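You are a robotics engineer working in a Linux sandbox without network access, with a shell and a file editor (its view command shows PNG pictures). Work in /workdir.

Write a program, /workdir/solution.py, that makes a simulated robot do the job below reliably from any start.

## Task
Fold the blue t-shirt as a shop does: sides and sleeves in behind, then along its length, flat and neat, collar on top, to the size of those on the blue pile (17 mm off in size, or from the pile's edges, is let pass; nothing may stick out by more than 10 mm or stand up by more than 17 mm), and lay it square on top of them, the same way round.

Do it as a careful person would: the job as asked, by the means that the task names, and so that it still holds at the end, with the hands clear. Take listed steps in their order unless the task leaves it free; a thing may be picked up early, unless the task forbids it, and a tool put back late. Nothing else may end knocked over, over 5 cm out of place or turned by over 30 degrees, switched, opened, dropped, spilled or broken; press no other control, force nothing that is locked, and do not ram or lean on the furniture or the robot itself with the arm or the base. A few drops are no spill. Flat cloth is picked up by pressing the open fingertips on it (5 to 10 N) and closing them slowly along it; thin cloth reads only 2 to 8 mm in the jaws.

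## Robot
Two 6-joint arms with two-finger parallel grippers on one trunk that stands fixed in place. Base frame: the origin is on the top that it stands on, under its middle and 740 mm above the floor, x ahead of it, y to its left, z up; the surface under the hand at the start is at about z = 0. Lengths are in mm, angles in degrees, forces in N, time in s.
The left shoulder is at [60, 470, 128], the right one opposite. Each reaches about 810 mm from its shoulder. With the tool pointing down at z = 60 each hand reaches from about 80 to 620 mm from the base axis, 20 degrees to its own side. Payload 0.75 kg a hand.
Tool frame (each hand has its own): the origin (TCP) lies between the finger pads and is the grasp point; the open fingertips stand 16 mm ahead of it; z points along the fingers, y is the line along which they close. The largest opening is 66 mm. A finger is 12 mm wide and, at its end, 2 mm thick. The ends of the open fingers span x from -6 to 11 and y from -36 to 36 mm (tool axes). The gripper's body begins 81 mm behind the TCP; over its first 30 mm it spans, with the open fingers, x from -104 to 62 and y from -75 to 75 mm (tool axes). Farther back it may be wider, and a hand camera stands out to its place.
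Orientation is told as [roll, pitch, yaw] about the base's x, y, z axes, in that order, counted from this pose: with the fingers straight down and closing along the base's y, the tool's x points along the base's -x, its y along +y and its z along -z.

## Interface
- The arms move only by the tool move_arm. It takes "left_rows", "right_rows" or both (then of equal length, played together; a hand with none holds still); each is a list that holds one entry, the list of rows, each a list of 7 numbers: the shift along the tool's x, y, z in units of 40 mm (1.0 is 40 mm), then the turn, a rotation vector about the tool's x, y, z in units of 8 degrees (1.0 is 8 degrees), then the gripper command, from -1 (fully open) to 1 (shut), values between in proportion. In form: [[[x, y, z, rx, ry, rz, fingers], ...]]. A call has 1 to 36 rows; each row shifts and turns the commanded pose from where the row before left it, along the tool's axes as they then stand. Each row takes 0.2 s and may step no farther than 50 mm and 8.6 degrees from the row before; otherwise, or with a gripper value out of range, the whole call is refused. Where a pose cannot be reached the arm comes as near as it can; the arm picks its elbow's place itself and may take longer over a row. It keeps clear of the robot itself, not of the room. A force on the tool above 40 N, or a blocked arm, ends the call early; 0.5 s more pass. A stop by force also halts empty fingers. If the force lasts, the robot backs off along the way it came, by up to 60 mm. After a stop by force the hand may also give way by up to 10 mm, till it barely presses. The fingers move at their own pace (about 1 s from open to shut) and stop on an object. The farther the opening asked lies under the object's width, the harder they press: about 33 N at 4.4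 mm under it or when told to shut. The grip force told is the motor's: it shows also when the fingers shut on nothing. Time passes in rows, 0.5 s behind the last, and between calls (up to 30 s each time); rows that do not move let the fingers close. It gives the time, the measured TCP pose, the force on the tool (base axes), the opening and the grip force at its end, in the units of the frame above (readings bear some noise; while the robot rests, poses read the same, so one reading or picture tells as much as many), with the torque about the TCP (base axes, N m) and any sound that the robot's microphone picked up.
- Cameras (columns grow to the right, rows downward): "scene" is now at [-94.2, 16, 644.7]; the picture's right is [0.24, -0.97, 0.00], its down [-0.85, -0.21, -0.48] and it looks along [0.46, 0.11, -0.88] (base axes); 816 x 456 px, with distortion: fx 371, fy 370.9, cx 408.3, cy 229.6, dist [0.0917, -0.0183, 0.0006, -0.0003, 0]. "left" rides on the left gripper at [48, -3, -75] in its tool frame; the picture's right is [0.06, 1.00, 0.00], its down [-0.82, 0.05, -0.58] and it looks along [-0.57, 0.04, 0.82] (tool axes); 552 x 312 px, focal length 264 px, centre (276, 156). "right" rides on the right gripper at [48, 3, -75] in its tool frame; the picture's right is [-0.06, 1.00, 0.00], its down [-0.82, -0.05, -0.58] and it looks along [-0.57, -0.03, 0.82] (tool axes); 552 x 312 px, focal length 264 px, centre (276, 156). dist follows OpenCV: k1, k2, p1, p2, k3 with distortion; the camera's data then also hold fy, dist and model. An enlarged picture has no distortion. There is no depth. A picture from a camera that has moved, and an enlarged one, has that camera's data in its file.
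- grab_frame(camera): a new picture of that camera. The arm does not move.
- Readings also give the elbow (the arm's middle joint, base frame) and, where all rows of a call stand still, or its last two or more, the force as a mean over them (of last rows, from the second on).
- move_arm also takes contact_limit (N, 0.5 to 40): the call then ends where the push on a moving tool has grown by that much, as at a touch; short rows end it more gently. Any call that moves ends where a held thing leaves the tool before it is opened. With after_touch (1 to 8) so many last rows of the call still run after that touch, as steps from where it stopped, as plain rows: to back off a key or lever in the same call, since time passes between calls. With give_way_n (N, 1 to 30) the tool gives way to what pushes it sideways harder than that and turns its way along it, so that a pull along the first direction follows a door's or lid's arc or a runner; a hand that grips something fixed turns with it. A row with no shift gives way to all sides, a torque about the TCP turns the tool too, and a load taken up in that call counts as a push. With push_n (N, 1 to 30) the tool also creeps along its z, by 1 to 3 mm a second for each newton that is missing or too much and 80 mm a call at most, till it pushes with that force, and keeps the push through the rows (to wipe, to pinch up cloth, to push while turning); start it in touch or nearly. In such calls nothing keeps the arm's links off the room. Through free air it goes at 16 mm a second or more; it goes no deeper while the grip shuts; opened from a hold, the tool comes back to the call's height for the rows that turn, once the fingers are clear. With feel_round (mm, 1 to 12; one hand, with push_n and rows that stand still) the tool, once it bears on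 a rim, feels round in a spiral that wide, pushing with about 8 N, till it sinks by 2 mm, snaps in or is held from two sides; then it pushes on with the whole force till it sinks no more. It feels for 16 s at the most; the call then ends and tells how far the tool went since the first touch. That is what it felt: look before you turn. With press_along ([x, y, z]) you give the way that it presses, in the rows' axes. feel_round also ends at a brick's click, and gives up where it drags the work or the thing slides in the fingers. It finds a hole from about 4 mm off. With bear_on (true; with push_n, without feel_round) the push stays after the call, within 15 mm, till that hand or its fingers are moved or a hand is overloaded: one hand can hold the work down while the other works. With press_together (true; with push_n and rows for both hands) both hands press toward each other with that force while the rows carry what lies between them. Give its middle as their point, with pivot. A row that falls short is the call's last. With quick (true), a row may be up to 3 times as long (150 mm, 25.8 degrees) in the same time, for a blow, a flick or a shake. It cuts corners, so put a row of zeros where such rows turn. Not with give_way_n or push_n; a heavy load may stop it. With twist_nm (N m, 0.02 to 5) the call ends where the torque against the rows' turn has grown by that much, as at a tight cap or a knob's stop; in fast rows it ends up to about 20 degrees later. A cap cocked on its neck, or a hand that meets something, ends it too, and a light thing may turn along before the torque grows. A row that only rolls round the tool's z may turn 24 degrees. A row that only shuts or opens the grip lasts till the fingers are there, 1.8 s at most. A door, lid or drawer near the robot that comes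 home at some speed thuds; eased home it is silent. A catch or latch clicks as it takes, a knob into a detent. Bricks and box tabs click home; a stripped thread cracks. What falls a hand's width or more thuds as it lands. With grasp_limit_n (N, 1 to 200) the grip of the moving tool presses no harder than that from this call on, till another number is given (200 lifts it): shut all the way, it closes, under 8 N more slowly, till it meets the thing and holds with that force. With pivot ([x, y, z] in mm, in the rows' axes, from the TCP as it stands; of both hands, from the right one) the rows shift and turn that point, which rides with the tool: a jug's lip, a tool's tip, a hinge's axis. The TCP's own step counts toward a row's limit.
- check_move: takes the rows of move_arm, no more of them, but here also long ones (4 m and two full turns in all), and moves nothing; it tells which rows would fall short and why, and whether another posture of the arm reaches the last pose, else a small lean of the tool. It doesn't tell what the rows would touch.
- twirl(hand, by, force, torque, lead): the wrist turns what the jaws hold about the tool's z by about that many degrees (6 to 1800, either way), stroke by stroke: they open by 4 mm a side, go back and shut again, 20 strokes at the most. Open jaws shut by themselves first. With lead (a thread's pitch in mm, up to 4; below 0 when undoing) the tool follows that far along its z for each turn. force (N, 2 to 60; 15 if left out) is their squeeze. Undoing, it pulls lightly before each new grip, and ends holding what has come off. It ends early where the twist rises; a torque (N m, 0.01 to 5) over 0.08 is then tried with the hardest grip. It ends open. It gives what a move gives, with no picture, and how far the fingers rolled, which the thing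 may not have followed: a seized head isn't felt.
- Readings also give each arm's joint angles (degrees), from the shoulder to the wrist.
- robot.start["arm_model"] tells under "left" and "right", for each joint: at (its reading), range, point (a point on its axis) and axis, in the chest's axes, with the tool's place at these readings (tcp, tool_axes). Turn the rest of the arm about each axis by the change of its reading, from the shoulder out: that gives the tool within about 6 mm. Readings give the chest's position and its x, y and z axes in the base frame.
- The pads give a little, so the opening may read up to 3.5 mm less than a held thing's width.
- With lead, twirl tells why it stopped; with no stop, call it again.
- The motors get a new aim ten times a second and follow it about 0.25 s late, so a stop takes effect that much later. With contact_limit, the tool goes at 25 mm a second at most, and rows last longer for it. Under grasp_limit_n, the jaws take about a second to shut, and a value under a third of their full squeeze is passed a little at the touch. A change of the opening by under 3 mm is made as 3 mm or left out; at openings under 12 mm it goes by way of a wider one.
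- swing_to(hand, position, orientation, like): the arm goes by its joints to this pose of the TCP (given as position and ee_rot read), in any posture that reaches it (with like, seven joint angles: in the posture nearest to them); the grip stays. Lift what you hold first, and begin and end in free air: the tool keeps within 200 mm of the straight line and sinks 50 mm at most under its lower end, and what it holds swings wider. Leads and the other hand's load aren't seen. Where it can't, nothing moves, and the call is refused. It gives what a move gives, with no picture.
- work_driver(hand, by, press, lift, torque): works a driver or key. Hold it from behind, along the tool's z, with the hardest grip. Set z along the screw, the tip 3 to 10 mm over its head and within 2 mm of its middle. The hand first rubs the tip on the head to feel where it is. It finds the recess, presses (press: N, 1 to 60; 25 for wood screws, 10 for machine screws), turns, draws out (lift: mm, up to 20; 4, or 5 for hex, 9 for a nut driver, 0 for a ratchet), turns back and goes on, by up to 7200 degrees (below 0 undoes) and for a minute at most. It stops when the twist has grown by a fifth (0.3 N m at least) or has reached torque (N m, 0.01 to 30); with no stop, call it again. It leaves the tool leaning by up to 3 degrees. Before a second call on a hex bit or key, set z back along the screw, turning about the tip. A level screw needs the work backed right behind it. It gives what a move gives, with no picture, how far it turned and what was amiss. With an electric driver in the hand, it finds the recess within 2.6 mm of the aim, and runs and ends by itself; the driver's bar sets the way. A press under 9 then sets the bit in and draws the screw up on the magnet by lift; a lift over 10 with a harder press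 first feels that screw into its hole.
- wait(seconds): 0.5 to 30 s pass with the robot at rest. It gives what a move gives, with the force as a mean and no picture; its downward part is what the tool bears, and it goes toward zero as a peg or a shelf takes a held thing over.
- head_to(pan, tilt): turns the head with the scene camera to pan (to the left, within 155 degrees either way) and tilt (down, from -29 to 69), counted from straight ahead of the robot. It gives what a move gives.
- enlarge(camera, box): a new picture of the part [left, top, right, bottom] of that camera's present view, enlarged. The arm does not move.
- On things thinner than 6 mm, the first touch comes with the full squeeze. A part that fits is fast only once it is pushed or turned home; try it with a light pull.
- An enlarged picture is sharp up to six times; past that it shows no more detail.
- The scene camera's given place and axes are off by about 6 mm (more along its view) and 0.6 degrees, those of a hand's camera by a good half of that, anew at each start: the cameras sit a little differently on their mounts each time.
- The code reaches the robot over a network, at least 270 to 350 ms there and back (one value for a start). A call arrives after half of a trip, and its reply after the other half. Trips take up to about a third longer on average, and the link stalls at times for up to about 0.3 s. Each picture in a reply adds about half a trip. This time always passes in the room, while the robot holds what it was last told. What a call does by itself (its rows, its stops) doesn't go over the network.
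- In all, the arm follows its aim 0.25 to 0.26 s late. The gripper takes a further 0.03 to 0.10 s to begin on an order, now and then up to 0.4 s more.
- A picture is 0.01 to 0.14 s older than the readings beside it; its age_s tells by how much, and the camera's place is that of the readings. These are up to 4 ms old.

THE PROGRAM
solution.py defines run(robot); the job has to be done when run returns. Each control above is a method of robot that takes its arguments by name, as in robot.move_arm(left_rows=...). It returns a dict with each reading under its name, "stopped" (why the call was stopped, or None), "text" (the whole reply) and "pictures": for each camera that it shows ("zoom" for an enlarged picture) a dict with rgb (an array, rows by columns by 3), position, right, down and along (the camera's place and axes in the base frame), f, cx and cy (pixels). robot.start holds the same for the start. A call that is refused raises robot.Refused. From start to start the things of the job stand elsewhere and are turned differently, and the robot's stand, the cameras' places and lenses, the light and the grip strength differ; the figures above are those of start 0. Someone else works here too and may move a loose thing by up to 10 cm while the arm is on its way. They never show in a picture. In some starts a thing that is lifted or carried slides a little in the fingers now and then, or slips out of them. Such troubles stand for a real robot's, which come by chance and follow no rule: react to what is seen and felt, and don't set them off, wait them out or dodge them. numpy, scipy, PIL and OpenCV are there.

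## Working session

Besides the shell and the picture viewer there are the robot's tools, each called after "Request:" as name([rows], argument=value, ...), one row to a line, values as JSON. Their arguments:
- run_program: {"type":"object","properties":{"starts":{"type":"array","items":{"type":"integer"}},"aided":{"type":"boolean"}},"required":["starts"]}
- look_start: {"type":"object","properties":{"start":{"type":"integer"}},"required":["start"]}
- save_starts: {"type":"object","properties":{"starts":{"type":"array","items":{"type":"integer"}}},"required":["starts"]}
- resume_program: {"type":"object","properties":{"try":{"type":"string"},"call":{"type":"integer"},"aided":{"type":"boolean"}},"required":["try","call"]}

Start 0 reads:
time_s: 0.0
left_position: [316.0, 381.3, 308.8]
left_ee_rot: [0.2, 0.7, -0.1]
left_contact_force: [0.6, 0.7, -0.4]
left_wrist_torque: [0.01, -0.02, -0.01]
left_gripper_width: 66.0
left_gripper_force: 0.0
left_joint angles: [19.1, -14.4, 0.0, 89.9, 0.0, 105.2, 19.0]
left_elbow: [44.1, 474.8, 433.1]
right_position: [395.6, -469.7, 203.4]
right_ee_rot: [0.0, 0.8, -0.1]
right_contact_force: [-0.5, -0.6, -0.4]
right_wrist_torque: [-0.04, -0.01, 0.0]
right_gripper_width: 66.0
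right_gripper_force: 0.1
right_joint angles: [0.0, -3.8, 0.0, 99.2, 0.0, 85.5, 0.1]
right_elbow: [100.0, -469.9, 431.1]
chest position: [-0.1, -0.1, 127.9]
chest axes: [[1.0, 0.0, 0.0], [0.0, 1.0, 0.0], [0.0, 0.0, 1.0]]
head pan, tilt: [13.7, 61.5]
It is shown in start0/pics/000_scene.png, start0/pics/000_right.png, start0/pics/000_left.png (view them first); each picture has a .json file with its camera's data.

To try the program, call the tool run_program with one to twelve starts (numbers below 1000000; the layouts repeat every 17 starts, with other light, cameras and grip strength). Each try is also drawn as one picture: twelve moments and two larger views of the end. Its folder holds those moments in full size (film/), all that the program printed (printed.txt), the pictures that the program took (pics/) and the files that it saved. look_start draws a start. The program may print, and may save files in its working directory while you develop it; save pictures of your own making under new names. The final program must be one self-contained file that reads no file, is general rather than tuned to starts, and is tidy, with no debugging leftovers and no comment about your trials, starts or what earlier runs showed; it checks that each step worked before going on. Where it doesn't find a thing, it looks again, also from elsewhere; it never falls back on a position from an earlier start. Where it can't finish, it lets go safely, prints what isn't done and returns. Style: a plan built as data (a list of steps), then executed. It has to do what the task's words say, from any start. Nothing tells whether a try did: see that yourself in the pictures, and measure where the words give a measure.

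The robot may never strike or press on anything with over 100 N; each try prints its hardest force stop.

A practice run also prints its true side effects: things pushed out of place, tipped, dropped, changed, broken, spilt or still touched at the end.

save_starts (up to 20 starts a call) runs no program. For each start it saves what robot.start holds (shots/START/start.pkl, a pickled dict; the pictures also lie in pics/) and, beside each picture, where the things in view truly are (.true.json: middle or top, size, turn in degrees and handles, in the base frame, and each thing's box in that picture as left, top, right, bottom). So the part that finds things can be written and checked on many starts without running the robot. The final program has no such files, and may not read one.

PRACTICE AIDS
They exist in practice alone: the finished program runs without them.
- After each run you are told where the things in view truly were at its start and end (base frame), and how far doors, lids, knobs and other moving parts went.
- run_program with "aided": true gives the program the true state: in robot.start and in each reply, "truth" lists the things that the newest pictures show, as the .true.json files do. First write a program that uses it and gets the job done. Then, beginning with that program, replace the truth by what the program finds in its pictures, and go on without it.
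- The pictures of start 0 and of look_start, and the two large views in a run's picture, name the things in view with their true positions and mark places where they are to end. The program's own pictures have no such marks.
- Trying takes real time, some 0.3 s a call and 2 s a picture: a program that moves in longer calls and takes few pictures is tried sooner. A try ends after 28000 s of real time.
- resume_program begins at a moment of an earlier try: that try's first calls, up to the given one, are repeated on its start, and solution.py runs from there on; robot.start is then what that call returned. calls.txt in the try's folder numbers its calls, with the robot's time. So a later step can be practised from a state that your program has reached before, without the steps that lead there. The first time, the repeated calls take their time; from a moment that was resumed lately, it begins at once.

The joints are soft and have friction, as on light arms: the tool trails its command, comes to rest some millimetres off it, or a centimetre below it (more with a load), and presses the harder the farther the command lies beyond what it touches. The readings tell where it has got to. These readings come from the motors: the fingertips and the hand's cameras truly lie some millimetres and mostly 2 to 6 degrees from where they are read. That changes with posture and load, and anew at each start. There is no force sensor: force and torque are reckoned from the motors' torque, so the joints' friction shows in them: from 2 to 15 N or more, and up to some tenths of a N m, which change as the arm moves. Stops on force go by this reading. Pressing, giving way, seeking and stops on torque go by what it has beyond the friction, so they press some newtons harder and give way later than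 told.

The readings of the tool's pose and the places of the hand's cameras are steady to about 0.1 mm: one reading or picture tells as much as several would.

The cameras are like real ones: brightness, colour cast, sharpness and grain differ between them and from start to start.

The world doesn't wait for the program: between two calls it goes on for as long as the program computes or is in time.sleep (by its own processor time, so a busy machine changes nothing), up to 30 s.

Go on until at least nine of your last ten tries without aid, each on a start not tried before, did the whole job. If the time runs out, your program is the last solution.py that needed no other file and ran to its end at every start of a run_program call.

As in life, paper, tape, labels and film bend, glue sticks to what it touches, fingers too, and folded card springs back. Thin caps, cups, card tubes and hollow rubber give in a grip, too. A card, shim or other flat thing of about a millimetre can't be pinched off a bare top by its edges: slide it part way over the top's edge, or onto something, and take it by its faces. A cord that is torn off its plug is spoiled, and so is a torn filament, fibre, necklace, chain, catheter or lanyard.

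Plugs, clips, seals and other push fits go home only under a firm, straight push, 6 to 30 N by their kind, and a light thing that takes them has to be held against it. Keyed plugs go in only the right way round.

```bash
cd /workdir; ls -laR . | head -50; cat start0/pics/*.json; nproc; free -g; python3 -V
```

```text
.:
total 16
drwxr-xr-x  4 agent agent 4096 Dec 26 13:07 .
drwxr-xr-x 22 root  root  4096 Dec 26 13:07 ..
drwxr-xr-x  2 agent agent 4096 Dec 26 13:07 pics
drwxr-xr-x  3 agent agent 4096 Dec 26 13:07 start0

./pics:
total 8
drwxr-xr-x 2 agent agent 4096 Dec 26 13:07 .
drwxr-xr-x 4 agent agent 4096 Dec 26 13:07 ..

./start0:
total 12
drwxr-xr-x 3 agent agent 4096 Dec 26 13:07 .
drwxr-xr-x 4 agent agent 4096 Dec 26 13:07 ..
drwxr-xr-x 2 agent agent 4096 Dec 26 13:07 pics

./start0/pics:
total 896
drwxr-xr-x 2 agent agent   4096 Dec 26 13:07 .
drwxr-xr-x 3 agent agent   4096 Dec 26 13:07 ..
-rw-r--r-- 1 agent agent    193 Jan  1  1970 000_left.json
-rw-r--r-- 1 agent agent 235722 Jan  1  1970 000_left.png
-rw-r--r-- 1 agent agent    197 Jan  1  1970 000_right.json
-rw-r--r-- 1 agent agent 207147 Jan  1  1970 000_right.png
-rw-r--r-- 1 agent agent    271 Jan  1  1970 000_scene.json
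-rw-r--r-- 1 agent agent 450181 Jan  1  1970 000_scene.png
{"position": [269.7, 377.8, 383.2], "right": [-0.058, 0.9984, 0.004], "down": [0.8234, 0.0455, 0.5657], "along": [0.5645, 0.0361, -0.8247], "f": 264.4, "cx": 276.0, "cy": 156.0, "age_s": 0.025}{"position": [349.1, -466.4, 278.5], "right": [0.0627, 0.998, -0.0018], "down": [0.8245, -0.0508, 0.5636], "along": [0.5623, -0.0368, -0.8261], "f": 264.4, "cx": 276.0, "cy": 156.0, "age_s": 0.047}{"position": [-94.2, 16.0, 644.7], "right": [0.236, -0.9717, 0.0], "down": [-0.8541, -0.2074, -0.477], "along": [0.4635, 0.1126, -0.8789], "f": 371.0, "cx": 408.3, "cy": 229.6, "fy": 370.9, "dist": [0.0917, -0.0183, 0.0006, -0.0003, 0], "model": "radial", "age_s": 0.022}2
               total        used        free      shared  buff/cache   available
Mem:               3           0           3           0           0           3
Swap:              0           0           0
Python 3.13.15
```

View /workdir/start0/pics/000_scene.png

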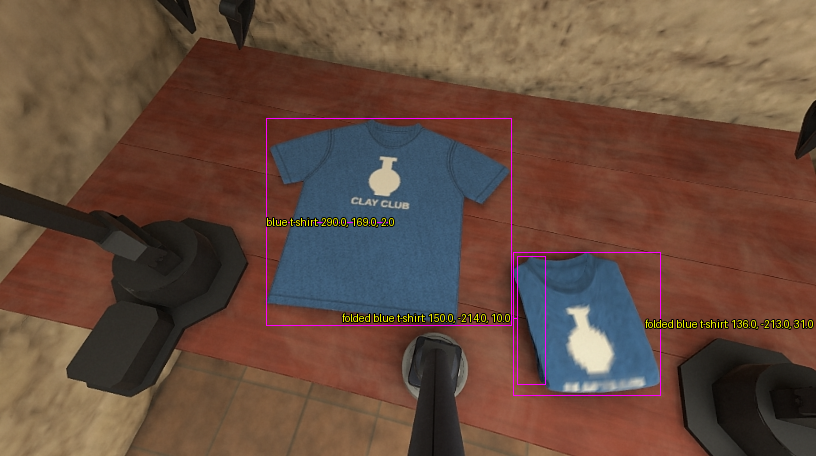

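View /workdir/start0/pics/000_left.png

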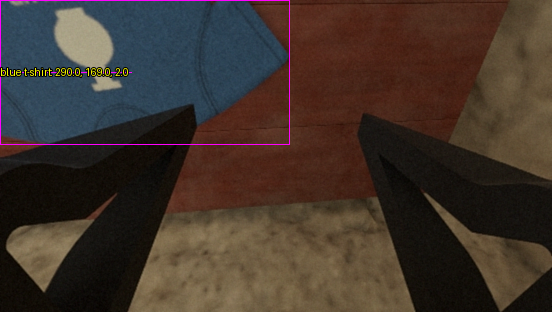

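View /workdir/start0/pics/000_right.png

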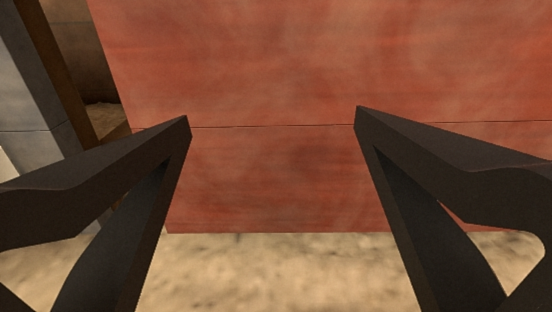

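Request:
save_starts(starts=[0,1,2,3,4,5,6,7,8,9,10,11,12,13,14,15,16])

```text
shots/0: start.pkl, pics/000_scene.true.json, pics/000_right.true.json, pics/000_left.true.json
shots/1: start.pkl, pics/000_scene.true.json, pics/000_right.true.json, pics/000_left.true.json
shots/2: start.pkl, pics/000_scene.true.json, pics/000_right.true.json, pics/000_left.true.json
shots/3: start.pkl, pics/000_scene.true.json, pics/000_right.true.json, pics/000_left.true.json
shots/4: start.pkl, pics/000_scene.true.json, pics/000_right.true.json, pics/000_left.true.json
shots/5: start.pkl, pics/000_scene.true.json, pics/000_right.true.json, pics/000_left.true.json
shots/6: start.pkl, pics/000_scene.true.json, pics/000_right.true.json, pics/000_left.true.json
shots/7: start.pkl, pics/000_scene.true.json, pics/000_right.true.json, pics/000_left.true.json
shots/8: start.pkl, pics/000_scene.true.json, pics/000_right.true.json, pics/000_left.true.json
shots/9: start.pkl, pics/000_scene.true.json, pics/000_right.true.json, pics/000_left.true.json
shots/10: start.pkl, pics/000_scene.true.json, pics/000_right.true.json, pics/000_left.true.json
shots/11: start.pkl, pics/000_scene.true.json, pics/000_right.true.json, pics/000_left.true.json
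shots/12: start.pkl, pics/000_scene.true.json, pics/000_right.true.json, pics/000_left.true.json
shots/13: start.pkl, pics/000_scene.true.json, pics/000_right.true.json, pics/000_left.true.json
shots/14: start.pkl, pics/000_scene.true.json, pics/000_right.true.json, pics/000_left.true.json
shots/15: start.pkl, pics/000_scene.true.json, pics/000_right.true.json, pics/000_left.true.json
shots/16: start.pkl, pics/000_scene.true.json, pics/000_right.true.json, pics/000_left.true.json
```

```bash
cd /workdir; ls shots/0 shots/0/pics; cat shots/0/pics/000_scene.true.json; echo; python3 -c "
import pickle, numpy as np
s=pickle.load(open('shots/0/start.pkl','rb'))
for k,v in s.items():
    if k=='pictures':
        for c,p in v.items(): print(c,{a:(b.shape if hasattr(b,'shape') and b.ndim>1 else b) for a,b in p.items()})
    else: print(k,':',v)
"; pip list 2>/dev/null
```

```text
shots/0:
pics
start.pkl

shots/0/pics:
000_left.json
000_left.png
000_left.true.json
000_right.json
000_right.png
000_right.true.json
000_scene.json
000_scene.png
000_scene.true.json
{"time_s": 0.0, "things": [{"name": "blue t-shirt", "centre": [290.0, 169.0, 2.0], "corners": [[374.0, 433.0, 3.0], [40.0, 306.0, 2.0], [80.0, -24.0, 2.0], [434.0, -68.0, 3.0]], "top_z": 9.0, "own_corners": [[40.0, 306.0, 2.0], [80.0, -24.0, 2.0], [434.0, -68.0, 3.0], [374.0, 433.0, 3.0]], "lies_open": 1.0, "neck": [491.0, 193.0, 2.0], "box": [266, 118, 511, 325]}, {"name": "folded blue t-shirt", "centre": [136.0, -213.0, 31.0], "size": [189.0, 229.0, 21.0], "yaw": -72.0, "tilt": 0, "foot_top_z": [21.0, 42.0], "box": [513, 252, 660, 395]}, {"name": "folded blue t-shirt", "centre": [150.0, -214.0, 10.0], "size": [189.0, 229.0, 21.0], "yaw": -74.0, "tilt": 0, "foot_top_z": [-2.0, 22.0], "box": [517, 256, 545, 384]}]}
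stopped : None
text : time_s: 0.0
left_position: [316.0, 381.3, 308.8]
left_ee_rot: [0.2, 0.7, -0.1]
left_contact_force: [0.6, 0.7, -0.4]
left_wrist_torque: [0.01, -0.02, -0.01]
left_gripper_width: 66.0
left_gripper_force: 0.0
left_joint angles: [19.1, -14.4, 0.0, 89.9, 0.0, 105.2, 19.0]
left_elbow: [44.1, 474.8, 433.1]
right_position: [395.6, -469.7, 203.4]
right_ee_rot: [0.0, 0.8, -0.1]
right_contact_force: [-0.5, -0.6, -0.4]
right_wrist_torque: [-0.04, -0.01, 0.0]
right_gripper_width: 66.0
right_gripper_force: 0.1
right_joint angles: [0.0, -3.8, 0.0, 99.2, 0.0, 85.5, 0.1]
right_elbow: [100.0, -469.9, 431.1]
chest position: [-0.1, -0.1, 127.9]
chest axes: [[1.0, 0.0, 0.0], [0.0, 1.0, 0.0], [0.0, 0.0, 1.0]]
head pan, tilt: [13.7, 61.5]
time_s : 0.0
left_position : [316.0, 381.3, 308.8]
left_ee_rot : [0.2, 0.7, -0.1]
left_contact_force : [0.6, 0.7, -0.4]
left_wrist_torque : [0.01, -0.02, -0.01]
left_gripper_width : 66.0
left_gripper_force : 0.0
left_joint angles : [19.1, -14.4, 0.0, 89.9, 0.0, 105.2, 19.0]
left_elbow : [44.1, 474.8, 433.1]
right_position : [395.6, -469.7, 203.4]
right_ee_rot : [0.0, 0.8, -0.1]
right_contact_force : [-0.5, -0.6, -0.4]
right_wrist_torque : [-0.04, -0.01, 0.0]
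right_gripper_width : 66.0
right_gripper_force : 0.1
right_joint angles : [0.0, -3.8, 0.0, 99.2, 0.0, 85.5, 0.1]
right_elbow : [100.0, -469.9, 431.1]
chest position : [-0.1, -0.1, 127.9]
chest axes : [[1.0, 0.0, 0.0], [0.0, 1.0, 0.0], [0.0, 0.0, 1.0]]
head pan, tilt : [13.7, 61.5]
scene {'position': array([-94.2,  16. , 644.7]), 'right': array([ 0.236 , -0.9717,  0.    ]), 'down': array([-0.8541, -0.2074, -0.477 ]), 'along': array([ 0.4635,  0.1126, -0.8789]), 'f': 371.0, 'cx': 408.3, 'cy': 229.6, 'fy': 370.9, 'dist': array([ 0.0917, -0.0183,  0.0006, -0.0003,  0.    ]), 'model': 'radial', 'age_s': 0.022, 'rgb': (456, 816, 3)}
right {'position': array([ 349.1, -466.4,  278.5]), 'right': array([ 0.0627,  0.998 , -0.0018]), 'down': array([ 0.8245, -0.0508,  0.5636]), 'along': array([ 0.5623, -0.0368, -0.8261]), 'f': 264.4, 'cx': 276.0, 'cy': 156.0, 'age_s': 0.047, 'rgb': (312, 552, 3)}
left {'position': array([269.7, 377.8, 383.2]), 'right': array([-0.058 ,  0.9984,  0.004 ]), 'down': array([0.8234, 0.0455, 0.5657]), 'along': array([ 0.5645,  0.0361, -0.8247]), 'f': 264.4, 'cx': 276.0, 'cy': 156.0, 'age_s': 0.025, 'rgb': (312, 552, 3)}
arm_model : {'left': {'at': [19.13, -14.37, 0.0, 89.9, 0.01, 105.24, 19.03], 'range': [[-175.0, 175.0], [-104.0, 70.0], [0.0, 0.0], [2.0, 178.0], [-175.0, 175.0], [-105.0, 126.0], [-175.0, 175.0]], 'point': [[60.0, 470.0, -48.0], [60.0, 470.0, 0.0], [60.0, 470.0, 0.0], [44.1, 475.5, 305.4], [227.1, 412.0, 355.4], [318.6, 380.3, 380.4], [317.3, 380.8, 275.7]], 'axis': [[0.0, 0.0, -1.0], [0.3277, 0.9448, 0.0], [0.0, 0.0, 0.0], [0.3277, 0.9448, 0.0], [-0.9148, 0.3173, -0.25], [0.3277, 0.9448, -0.0001], [0.0125, -0.0042, 0.9999]], 'slides': [False, False, False, False, False, False, False], 'tcp': [316.1, 381.2, 180.7], 'tool_axes': [[-0.9999, 0.0009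, 0.0117], [0.001, 1.0, 0.0042], [-0.0117, 0.0042, -0.9999]]}, 'right': {'at': [0.03, -3.76, 0.0, 99.15, -0.02, 85.45, 0.09], 'range': [[-175.0, 175.0], [-104.0, 70.0], [0.0, 0.0], [2.0, 178.0], [-175.0, 175.0], [-105.0, 126.0], [-175.0, 175.0]], 'point': [[60.0, -470.0, -48.0], [60.0, -470.0, 0.0], [60.0, -470.0, 0.0], [99.8, -470.0, 303.3], [298.9, -469.9, 284.5], [398.4, -469.8, 275.1], [396.9, -469.8, 170.4]], 'axis': [[0.0, 0.0, 1.0], [-0.0006, 1.0, 0.0], [0.0, 0.0, 0.0], [-0.0006, 1.0, 0.0], [0.9956, 0.0006, -0.094], [-0.0006, 1.0, -0.0003], [-0.0147, -0.0003, -0.9999]], 'slides': [False, False, False, False, False, False, False], 'tcp': [395.6, -469.9, 75.4], 'tool_axes': [[-0.9999, 0.0017, 0.0139], [0.0017, 1.0, -0.0003], [-0.0139, -0.0003, -0.9999]]}}
```

```bash
cd /workdir; for i in $(seq 0 16); do echo "== $i"; python3 -c "
import json
for t in json.load(open('shots/$i/pics/000_scene.true.json')) if isinstance(json.load(open('shots/$i/pics/000_scene.true.json')),list) else [json.load(open('shots/$i/pics/000_scene.true.json'))]: print(t)
"; done
python3 -c "
from PIL import Image
ims=[Image.open(f'shots/{i}/pics/000_scene.png') for i in range(17)]
for k in range(3):
    W=Image.new('RGB',(816*2,456*3))
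    for j,im in enumerate(ims[k*6:k*6+6]): W.paste(im,(816*(j%2),456*(j//2)))
    W.save(f'/tmp/sheet{k}.png')
"
```

```text
== 0
{'time_s': 0.0, 'things': [{'name': 'blue t-shirt', 'centre': [290.0, 169.0, 2.0], 'corners': [[374.0, 433.0, 3.0], [40.0, 306.0, 2.0], [80.0, -24.0, 2.0], [434.0, -68.0, 3.0]], 'top_z': 9.0, 'own_corners': [[40.0, 306.0, 2.0], [80.0, -24.0, 2.0], [434.0, -68.0, 3.0], [374.0, 433.0, 3.0]], 'lies_open': 1.0, 'neck': [491.0, 193.0, 2.0], 'box': [266, 118, 511, 325]}, {'name': 'folded blue t-shirt', 'centre': [136.0, -213.0, 31.0], 'size': [189.0, 229.0, 21.0], 'yaw': -72.0, 'tilt': 0, 'foot_top_z': [21.0, 42.0], 'box': [513, 252, 660, 395]}, {'name': 'folded blue t-shirt', 'centre': [150.0, -214.0, 10.0], 'size': [189.0, 229.0, 21.0], 'yaw': -74.0, 'tilt': 0, 'foot_top_z': [-2.0, 22.0], 'box': [517, 256, 545, 384]}]}
== 1
{'time_s': 0.0, 'things': [{'name': 'blue t-shirt', 'centre': [291.0, 87.0, 2.0], 'corners': [[366.0, 354.0, 3.0], [37.0, 216.0, 2.0], [87.0, -113.0, 2.0], [443.0, -145.0, 3.0]], 'top_z': 8.0, 'own_corners': [[37.0, 216.0, 2.0], [87.0, -113.0, 2.0], [443.0, -145.0, 3.0], [366.0, 354.0, 3.0]], 'lies_open': 1.0, 'neck': [492.0, 118.0, 2.0], 'box': [313, 163, 527, 350]}, {'name': 'folded blue t-shirt', 'centre': [253.0, -287.0, 31.0], 'size': [189.0, 229.0, 21.0], 'yaw': -92.0, 'tilt': 0, 'foot_top_z': [21.0, 42.0], 'box': [549, 233, 653, 352]}, {'name': 'folded blue t-shirt', 'centre': [263.0, -297.0, 10.0], 'size': [189.0, 229.0, 21.0], 'yaw': -94.0, 'tilt': 0, 'foot_top_z': [-2.0, 22.0], 'box': [546, 261, 643, 353]}]}
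== 2
{'time_s': 0.0, 'things': [{'name': 'blue t-shirt', 'centre': [279.0, 216.0, 2.0], 'corners': [[335.0, 488.0, 3.0], [16.0, 328.0, 2.0], [90.0, 3.0, 2.0], [446.0, -5.0, 3.0]], 'top_z': 8.0, 'own_corners': [[16.0, 328.0, 2.0], [90.0, 3.0, 2.0], [446.0, -5.0, 3.0], [335.0, 488.0, 3.0]], 'lies_open': 1.0, 'neck': [477.0, 261.0, 2.0], 'box': [307, 161, 522, 342]}, {'name': 'folded blue t-shirt', 'centre': [182.0, -240.0, 31.0], 'size': [189.0, 229.0, 21.0], 'yaw': -83.0, 'tilt': 0, 'foot_top_z': [21.0, 42.0], 'box': [555, 291, 676, 444]}, {'name': 'folded blue t-shirt', 'centre': [196.0, -242.0, 10.0], 'size': [189.0, 229.0, 21.0], 'yaw': -86.0, 'tilt': 0, 'foot_top_z': [-2.0, 22.0], 'box': [553, 316, 565, 396]}]}
== 3
{'time_s': 0.0, 'things': [{'name': 'blue t-shirt', 'centre': [299.0, 110.0, 2.0], 'corners': [[81.0, 295.0, 2.0], [55.0, -37.0, 2.0], [394.0, -150.0, 3.0], [433.0, 353.0, 3.0]], 'top_z': 8.0, 'own_corners': [[81.0, 295.0, 2.0], [55.0, -37.0, 2.0], [394.0, -150.0, 3.0], [433.0, 353.0, 3.0]], 'lies_open': 1.0, 'neck': [501.0, 95.0, 2.0], 'box': [274, 161, 445, 302]}, {'name': 'folded blue t-shirt', 'centre': [108.0, -236.0, 31.0], 'size': [189.0, 229.0, 21.0], 'yaw': -94.0, 'tilt': 0, 'foot_top_z': [21.0, 42.0], 'box': [455, 232, 541, 320]}, {'name': 'folded blue t-shirt', 'centre': [117.0, -249.0, 10.0], 'size': [189.0, 229.0, 21.0], 'yaw': -97.0, 'tilt': 0, 'foot_top_z': [-2.0, 22.0], 'box': [462, 283, 466, 311]}]}
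== 4
{'time_s': 0.0, 'things': [{'name': 'blue t-shirt', 'centre': [276.0, 220.0, 2.0], 'corners': [[301.0, 496.0, 3.0], [2.0, 301.0, 2.0], [112.0, -14.0, 2.0], [467.0, 20.0, 3.0]], 'top_z': 8.0, 'own_corners': [[2.0, 301.0, 2.0], [112.0, -14.0, 2.0], [467.0, 20.0, 3.0], [301.0, 496.0, 3.0]], 'lies_open': 1.0, 'neck': [467.0, 287.0, 2.0], 'box': [331, 163, 526, 330]}, {'name': 'folded blue t-shirt', 'centre': [192.0, -231.0, 31.0], 'size': [189.0, 229.0, 21.0], 'yaw': -89.0, 'tilt': 0, 'foot_top_z': [21.0, 42.0], 'box': [543, 292, 671, 447]}, {'name': 'folded blue t-shirt', 'centre': [203.0, -239.0, 10.0], 'size': [189.0, 229.0, 21.0], 'yaw': -92.0, 'tilt': 0, 'foot_top_z': [-2.0, 22.0], 'box': [541, 323, 636, 442]}]}
== 5
{'time_s': 0.0, 'things': [{'name': 'blue t-shirt', 'centre': [277.0, 122.0, 2.0], 'corners': [[320.0, 395.0, 3.0], [9.0, 220.0, 2.0], [98.0, -101.0, 2.0], [455.0, -91.0, 3.0]], 'top_z': 10.0, 'own_corners': [[9.0, 220.0, 2.0], [98.0, -101.0, 2.0], [455.0, -91.0, 3.0], [320.0, 395.0, 3.0]], 'lies_open': 1.0, 'neck': [472.0, 176.0, 2.0], 'box': [369, 164, 556, 331]}, {'name': 'folded blue t-shirt', 'centre': [168.0, -257.0, 31.0], 'size': [189.0, 229.0, 21.0], 'yaw': -114.0, 'tilt': 0, 'foot_top_z': [21.0, 42.0], 'box': [532, 283, 675, 424]}, {'name': 'folded blue t-shirt', 'centre': [173.0, -264.0, 10.0], 'size': [189.0, 229.0, 21.0], 'yaw': -117.0, 'tilt': 0, 'foot_top_z': [-2.0, 22.0], 'box': [532, 325, 671, 422]}]}
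== 6
{'time_s': 0.0, 'things': [{'name': 'blue t-shirt', 'centre': [293.0, 178.0, 2.0], 'corners': [[383.0, 440.0, 3.0], [46.0, 321.0, 2.0], [79.0, -11.0, 2.0], [431.0, -62.0, 2.0]], 'top_z': 8.0, 'own_corners': [[46.0, 321.0, 2.0], [79.0, -11.0, 2.0], [431.0, -62.0, 2.0], [383.0, 440.0, 3.0]], 'lies_open': 1.0, 'neck': [495.0, 197.0, 2.0], 'box': [266, 138, 478, 316]}, {'name': 'folded blue t-shirt', 'centre': [214.0, -211.0, 31.0], 'size': [189.0, 229.0, 21.0], 'yaw': -106.0, 'tilt': 0, 'foot_top_z': [21.0, 42.0], 'box': [486, 214, 598, 332]}, {'name': 'folded blue t-shirt', 'centre': [221.0, -222.0, 10.0], 'size': [189.0, 229.0, 21.0], 'yaw': -108.0, 'tilt': 0, 'foot_top_z': [-2.0, 22.0], 'box': [502, 251, 599, 333]}]}
== 7
{'time_s': 0.0, 'things': [{'name': 'blue t-shirt', 'centre': [289.0, 208.0, 2.0], 'corners': [[339.0, 480.0, 3.0], [24.0, 313.0, 2.0], [105.0, -10.0, 2.0], [462.0, -9.0, 3.0]], 'top_z': 8.0, 'own_corners': [[24.0, 313.0, 2.0], [105.0, -10.0, 2.0], [462.0, -9.0, 3.0], [339.0, 480.0, 3.0]], 'lies_open': 1.0, 'neck': [486.0, 257.0, 2.0], 'box': [332, 121, 515, 275]}, {'name': 'folded blue t-shirt', 'centre': [250.0, -201.0, 31.0], 'size': [189.0, 229.0, 21.0], 'yaw': -82.0, 'tilt': 0, 'foot_top_z': [21.0, 42.0], 'box': [524, 209, 616, 313]}, {'name': 'folded blue t-shirt', 'centre': [264.0, -202.0, 10.0], 'size': [189.0, 229.0, 21.0], 'yaw': -85.0, 'tilt': 0, 'foot_top_z': [-2.0, 22.0], 'box': [522, 237, 598, 312]}]}
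== 8
{'time_s': 0.0, 'things': [{'name': 'blue t-shirt', 'centre': [306.0, 121.0, 2.0], 'corners': [[419.0, 374.0, 3.0], [73.0, 286.0, 2.0], [76.0, -47.0, 2.0], [423.0, -130.0, 3.0]], 'top_z': 8.0, 'own_corners': [[73.0, 286.0, 2.0], [76.0, -47.0, 2.0], [423.0, -130.0, 3.0], [419.0, 374.0, 3.0]], 'lies_open': 1.0, 'neck': [509.0, 123.0, 2.0], 'box': [303, 140, 560, 355]}, {'name': 'folded blue t-shirt', 'centre': [169.0, -247.0, 31.0], 'size': [189.0, 229.0, 21.0], 'yaw': -92.0, 'tilt': 0, 'foot_top_z': [21.0, 42.0], 'box': [546, 273, 679, 436]}, {'name': 'folded blue t-shirt', 'centre': [180.0, -257.0, 10.0], 'size': [189.0, 229.0, 21.0], 'yaw': -94.0, 'tilt': 0, 'foot_top_z': [-2.0, 22.0], 'box': [544, 318, 653, 434]}]}
== 9
{'time_s': 0.0, 'things': [{'name': 'blue t-shirt', 'centre': [286.0, 111.0, 2.0], 'corners': [[329.0, 384.0, 3.0], [18.0, 209.0, 2.0], [107.0, -112.0, 2.0], [464.0, -102.0, 3.0]], 'top_z': 8.0, 'own_corners': [[18.0, 209.0, 2.0], [107.0, -112.0, 2.0], [464.0, -102.0, 3.0], [329.0, 384.0, 3.0]], 'lies_open': 1.0, 'neck': [481.0, 165.0, 2.0], 'box': [363, 172, 545, 337]}, {'name': 'folded blue t-shirt', 'centre': [201.0, -236.0, 31.0], 'size': [189.0, 229.0, 21.0], 'yaw': -113.0, 'tilt': 0, 'foot_top_z': [21.0, 42.0], 'box': [520, 266, 652, 397]}, {'name': 'folded blue t-shirt', 'centre': [206.0, -242.0, 10.0], 'size': [189.0, 229.0, 21.0], 'yaw': -115.0, 'tilt': 0, 'foot_top_z': [-2.0, 22.0], 'box': [521, 320, 649, 396]}]}
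== 10
{'time_s': 0.0, 'things': [{'name': 'blue t-shirt', 'centre': [284.0, 219.0, 2.0], 'corners': [[316.0, 494.0, 3.0], [12.0, 307.0, 2.0], [114.0, -10.0, 2.0], [470.0, 14.0, 3.0]], 'top_z': 8.0, 'own_corners': [[12.0, 307.0, 2.0], [114.0, -10.0, 2.0], [470.0, 14.0, 3.0], [316.0, 494.0, 3.0]], 'lies_open': 1.0, 'neck': [477.0, 281.0, 2.0], 'box': [345, 152, 551, 328]}, {'name': 'folded blue t-shirt', 'centre': [212.0, -159.0, 31.0], 'size': [189.0, 229.0, 21.0], 'yaw': -76.0, 'tilt': 0, 'foot_top_z': [21.0, 42.0], 'box': [533, 271, 643, 408]}, {'name': 'folded blue t-shirt', 'centre': [226.0, -158.0, 10.0], 'size': [189.0, 229.0, 21.0], 'yaw': -79.0, 'tilt': 0, 'foot_top_z': [-2.0, 22.0], 'box': [531, 306, 621, 405]}]}
== 11
{'time_s': 0.0, 'things': [{'name': 'blue t-shirt', 'centre': [288.0, 166.0, 2.0], 'corners': [[324.0, 441.0, 3.0], [18.0, 258.0, 2.0], [115.0, -61.0, 2.0], [471.0, -42.0, 3.0]], 'top_z': 8.0, 'own_corners': [[18.0, 258.0, 2.0], [115.0, -61.0, 2.0], [471.0, -42.0, 3.0], [324.0, 441.0, 3.0]], 'lies_open': 1.0, 'neck': [482.0, 225.0, 2.0], 'box': [355, 109, 586, 309]}, {'name': 'folded blue t-shirt', 'centre': [134.0, -231.0, 31.0], 'size': [189.0, 229.0, 21.0], 'yaw': -98.0, 'tilt': 0, 'foot_top_z': [21.0, 42.0], 'box': [540, 284, 699, 454]}, {'name': 'folded blue t-shirt', 'centre': [143.0, -246.0, 10.0], 'size': [189.0, 229.0, 21.0], 'yaw': -101.0, 'tilt': 0, 'foot_top_z': [-2.0, 22.0], 'box': [540, 325, 627, 447]}]}
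== 12
{'time_s': 0.0, 'things': [{'name': 'blue t-shirt', 'centre': [271.0, 131.0, 2.0], 'corners': [[305.0, 405.0, 2.0], [1.0, 222.0, 2.0], [99.0, -96.0, 2.0], [455.0, -77.0, 3.0]], 'top_z': 9.0, 'own_corners': [[1.0, 222.0, 2.0], [99.0, -96.0, 2.0], [455.0, -77.0, 3.0], [305.0, 405.0, 2.0]], 'lies_open': 1.0, 'neck': [465.0, 190.0, 2.0], 'box': [343, 133, 553, 320]}, {'name': 'folded blue t-shirt', 'centre': [263.0, -305.0, 31.0], 'size': [189.0, 229.0, 21.0], 'yaw': -114.0, 'tilt': 0, 'foot_top_z': [21.0, 42.0], 'box': [576, 232, 719, 367]}, {'name': 'folded blue t-shirt', 'centre': [268.0, -311.0, 10.0], 'size': [189.0, 229.0, 21.0], 'yaw': -117.0, 'tilt': 0, 'foot_top_z': [-2.0, 22.0], 'box': [575, 277, 655, 365]}]}
== 13
{'time_s': 0.0, 'things': [{'name': 'blue t-shirt', 'centre': [262.0, 162.0, 2.0], 'corners': [[277.0, 439.0, 3.0], [-14.0, 234.0, 2.0], [106.0, -77.0, 2.0], [460.0, -32.0, 3.0]], 'top_z': 11.0, 'own_corners': [[-14.0, 234.0, 2.0], [106.0, -77.0, 2.0], [460.0, -32.0, 3.0], [277.0, 439.0, 3.0]], 'lies_open': 1.0, 'neck': [451.0, 236.0, 2.0], 'box': [301, 126, 528, 316]}, {'name': 'folded blue t-shirt', 'centre': [160.0, -218.0, 31.0], 'size': [189.0, 229.0, 21.0], 'yaw': -72.0, 'tilt': 0, 'foot_top_z': [21.0, 42.0], 'box': [536, 256, 663, 394]}, {'name': 'folded blue t-shirt', 'centre': [173.0, -218.0, 10.0], 'size': [189.0, 229.0, 21.0], 'yaw': -75.0, 'tilt': 0, 'foot_top_z': [-2.0, 22.0], 'box': [539, 290, 549, 372]}]}
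== 14
{'time_s': 0.0, 'things': [{'name': 'blue t-shirt', 'centre': [276.0, 171.0, 2.0], 'corners': [[275.0, 448.0, 3.0], [-4.0, 226.0, 2.0], [134.0, -77.0, 2.0], [485.0, -11.0, 3.0]], 'top_z': 8.0, 'own_corners': [[-4.0, 226.0, 2.0], [134.0, -77.0, 2.0], [485.0, -11.0, 3.0], [275.0, 448.0, 3.0]], 'lies_open': 1.0, 'neck': [460.0, 255.0, 2.0], 'box': [272, 138, 495, 334]}]}
== 15
{'time_s': 0.0, 'things': [{'name': 'blue t-shirt', 'centre': [276.0, 142.0, 2.0], 'corners': [[336.0, 413.0, 3.0], [15.0, 257.0, 2.0], [84.0, -69.0, 2.0], [441.0, -81.0, 3.0]], 'top_z': 8.0, 'own_corners': [[15.0, 257.0, 2.0], [84.0, -69.0, 2.0], [441.0, -81.0, 3.0], [336.0, 413.0, 3.0]], 'lies_open': 1.0, 'neck': [474.0, 184.0, 2.0], 'box': [321, 116, 552, 317]}, {'name': 'folded blue t-shirt', 'centre': [246.0, -283.0, 31.0], 'size': [189.0, 229.0, 21.0], 'yaw': -63.0, 'tilt': 0, 'foot_top_z': [21.0, 42.0], 'box': [577, 222, 720, 346]}, {'name': 'folded blue t-shirt', 'centre': [258.0, -289.0, 10.0], 'size': [189.0, 229.0, 21.0], 'yaw': -66.0, 'tilt': 0, 'foot_top_z': [-2.0, 22.0], 'box': [576, 227, 613, 338]}]}
== 16
{'time_s': 0.0, 'things': [{'name': 'blue t-shirt', 'centre': [248.0, 188.0, 2.0], 'corners': [[261.0, 465.0, 3.0], [-29.0, 258.0, 2.0], [94.0, -52.0, 2.0], [447.0, -4.0, 3.0]], 'top_z': 8.0, 'own_corners': [[-29.0, 258.0, 2.0], [94.0, -52.0, 2.0], [447.0, -4.0, 3.0], [261.0, 465.0, 3.0]], 'lies_open': 1.0, 'neck': [436.0, 263.0, 2.0], 'box': [338, 125, 586, 346]}, {'name': 'folded blue t-shirt', 'centre': [72.0, -223.0, 31.0], 'size': [189.0, 229.0, 21.0], 'yaw': -72.0, 'tilt': 0, 'foot_top_z': [21.0, 42.0], 'box': [561, 342, 704, 469]}, {'name': 'folded blue t-shirt', 'centre': [85.0, -224.0, 10.0], 'size': [189.0, 229.0, 21.0], 'yaw': -74.0, 'tilt': 0, 'foot_top_z': [-2.0, 22.0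], 'box': [557, 341, 627, 465]}]}
```

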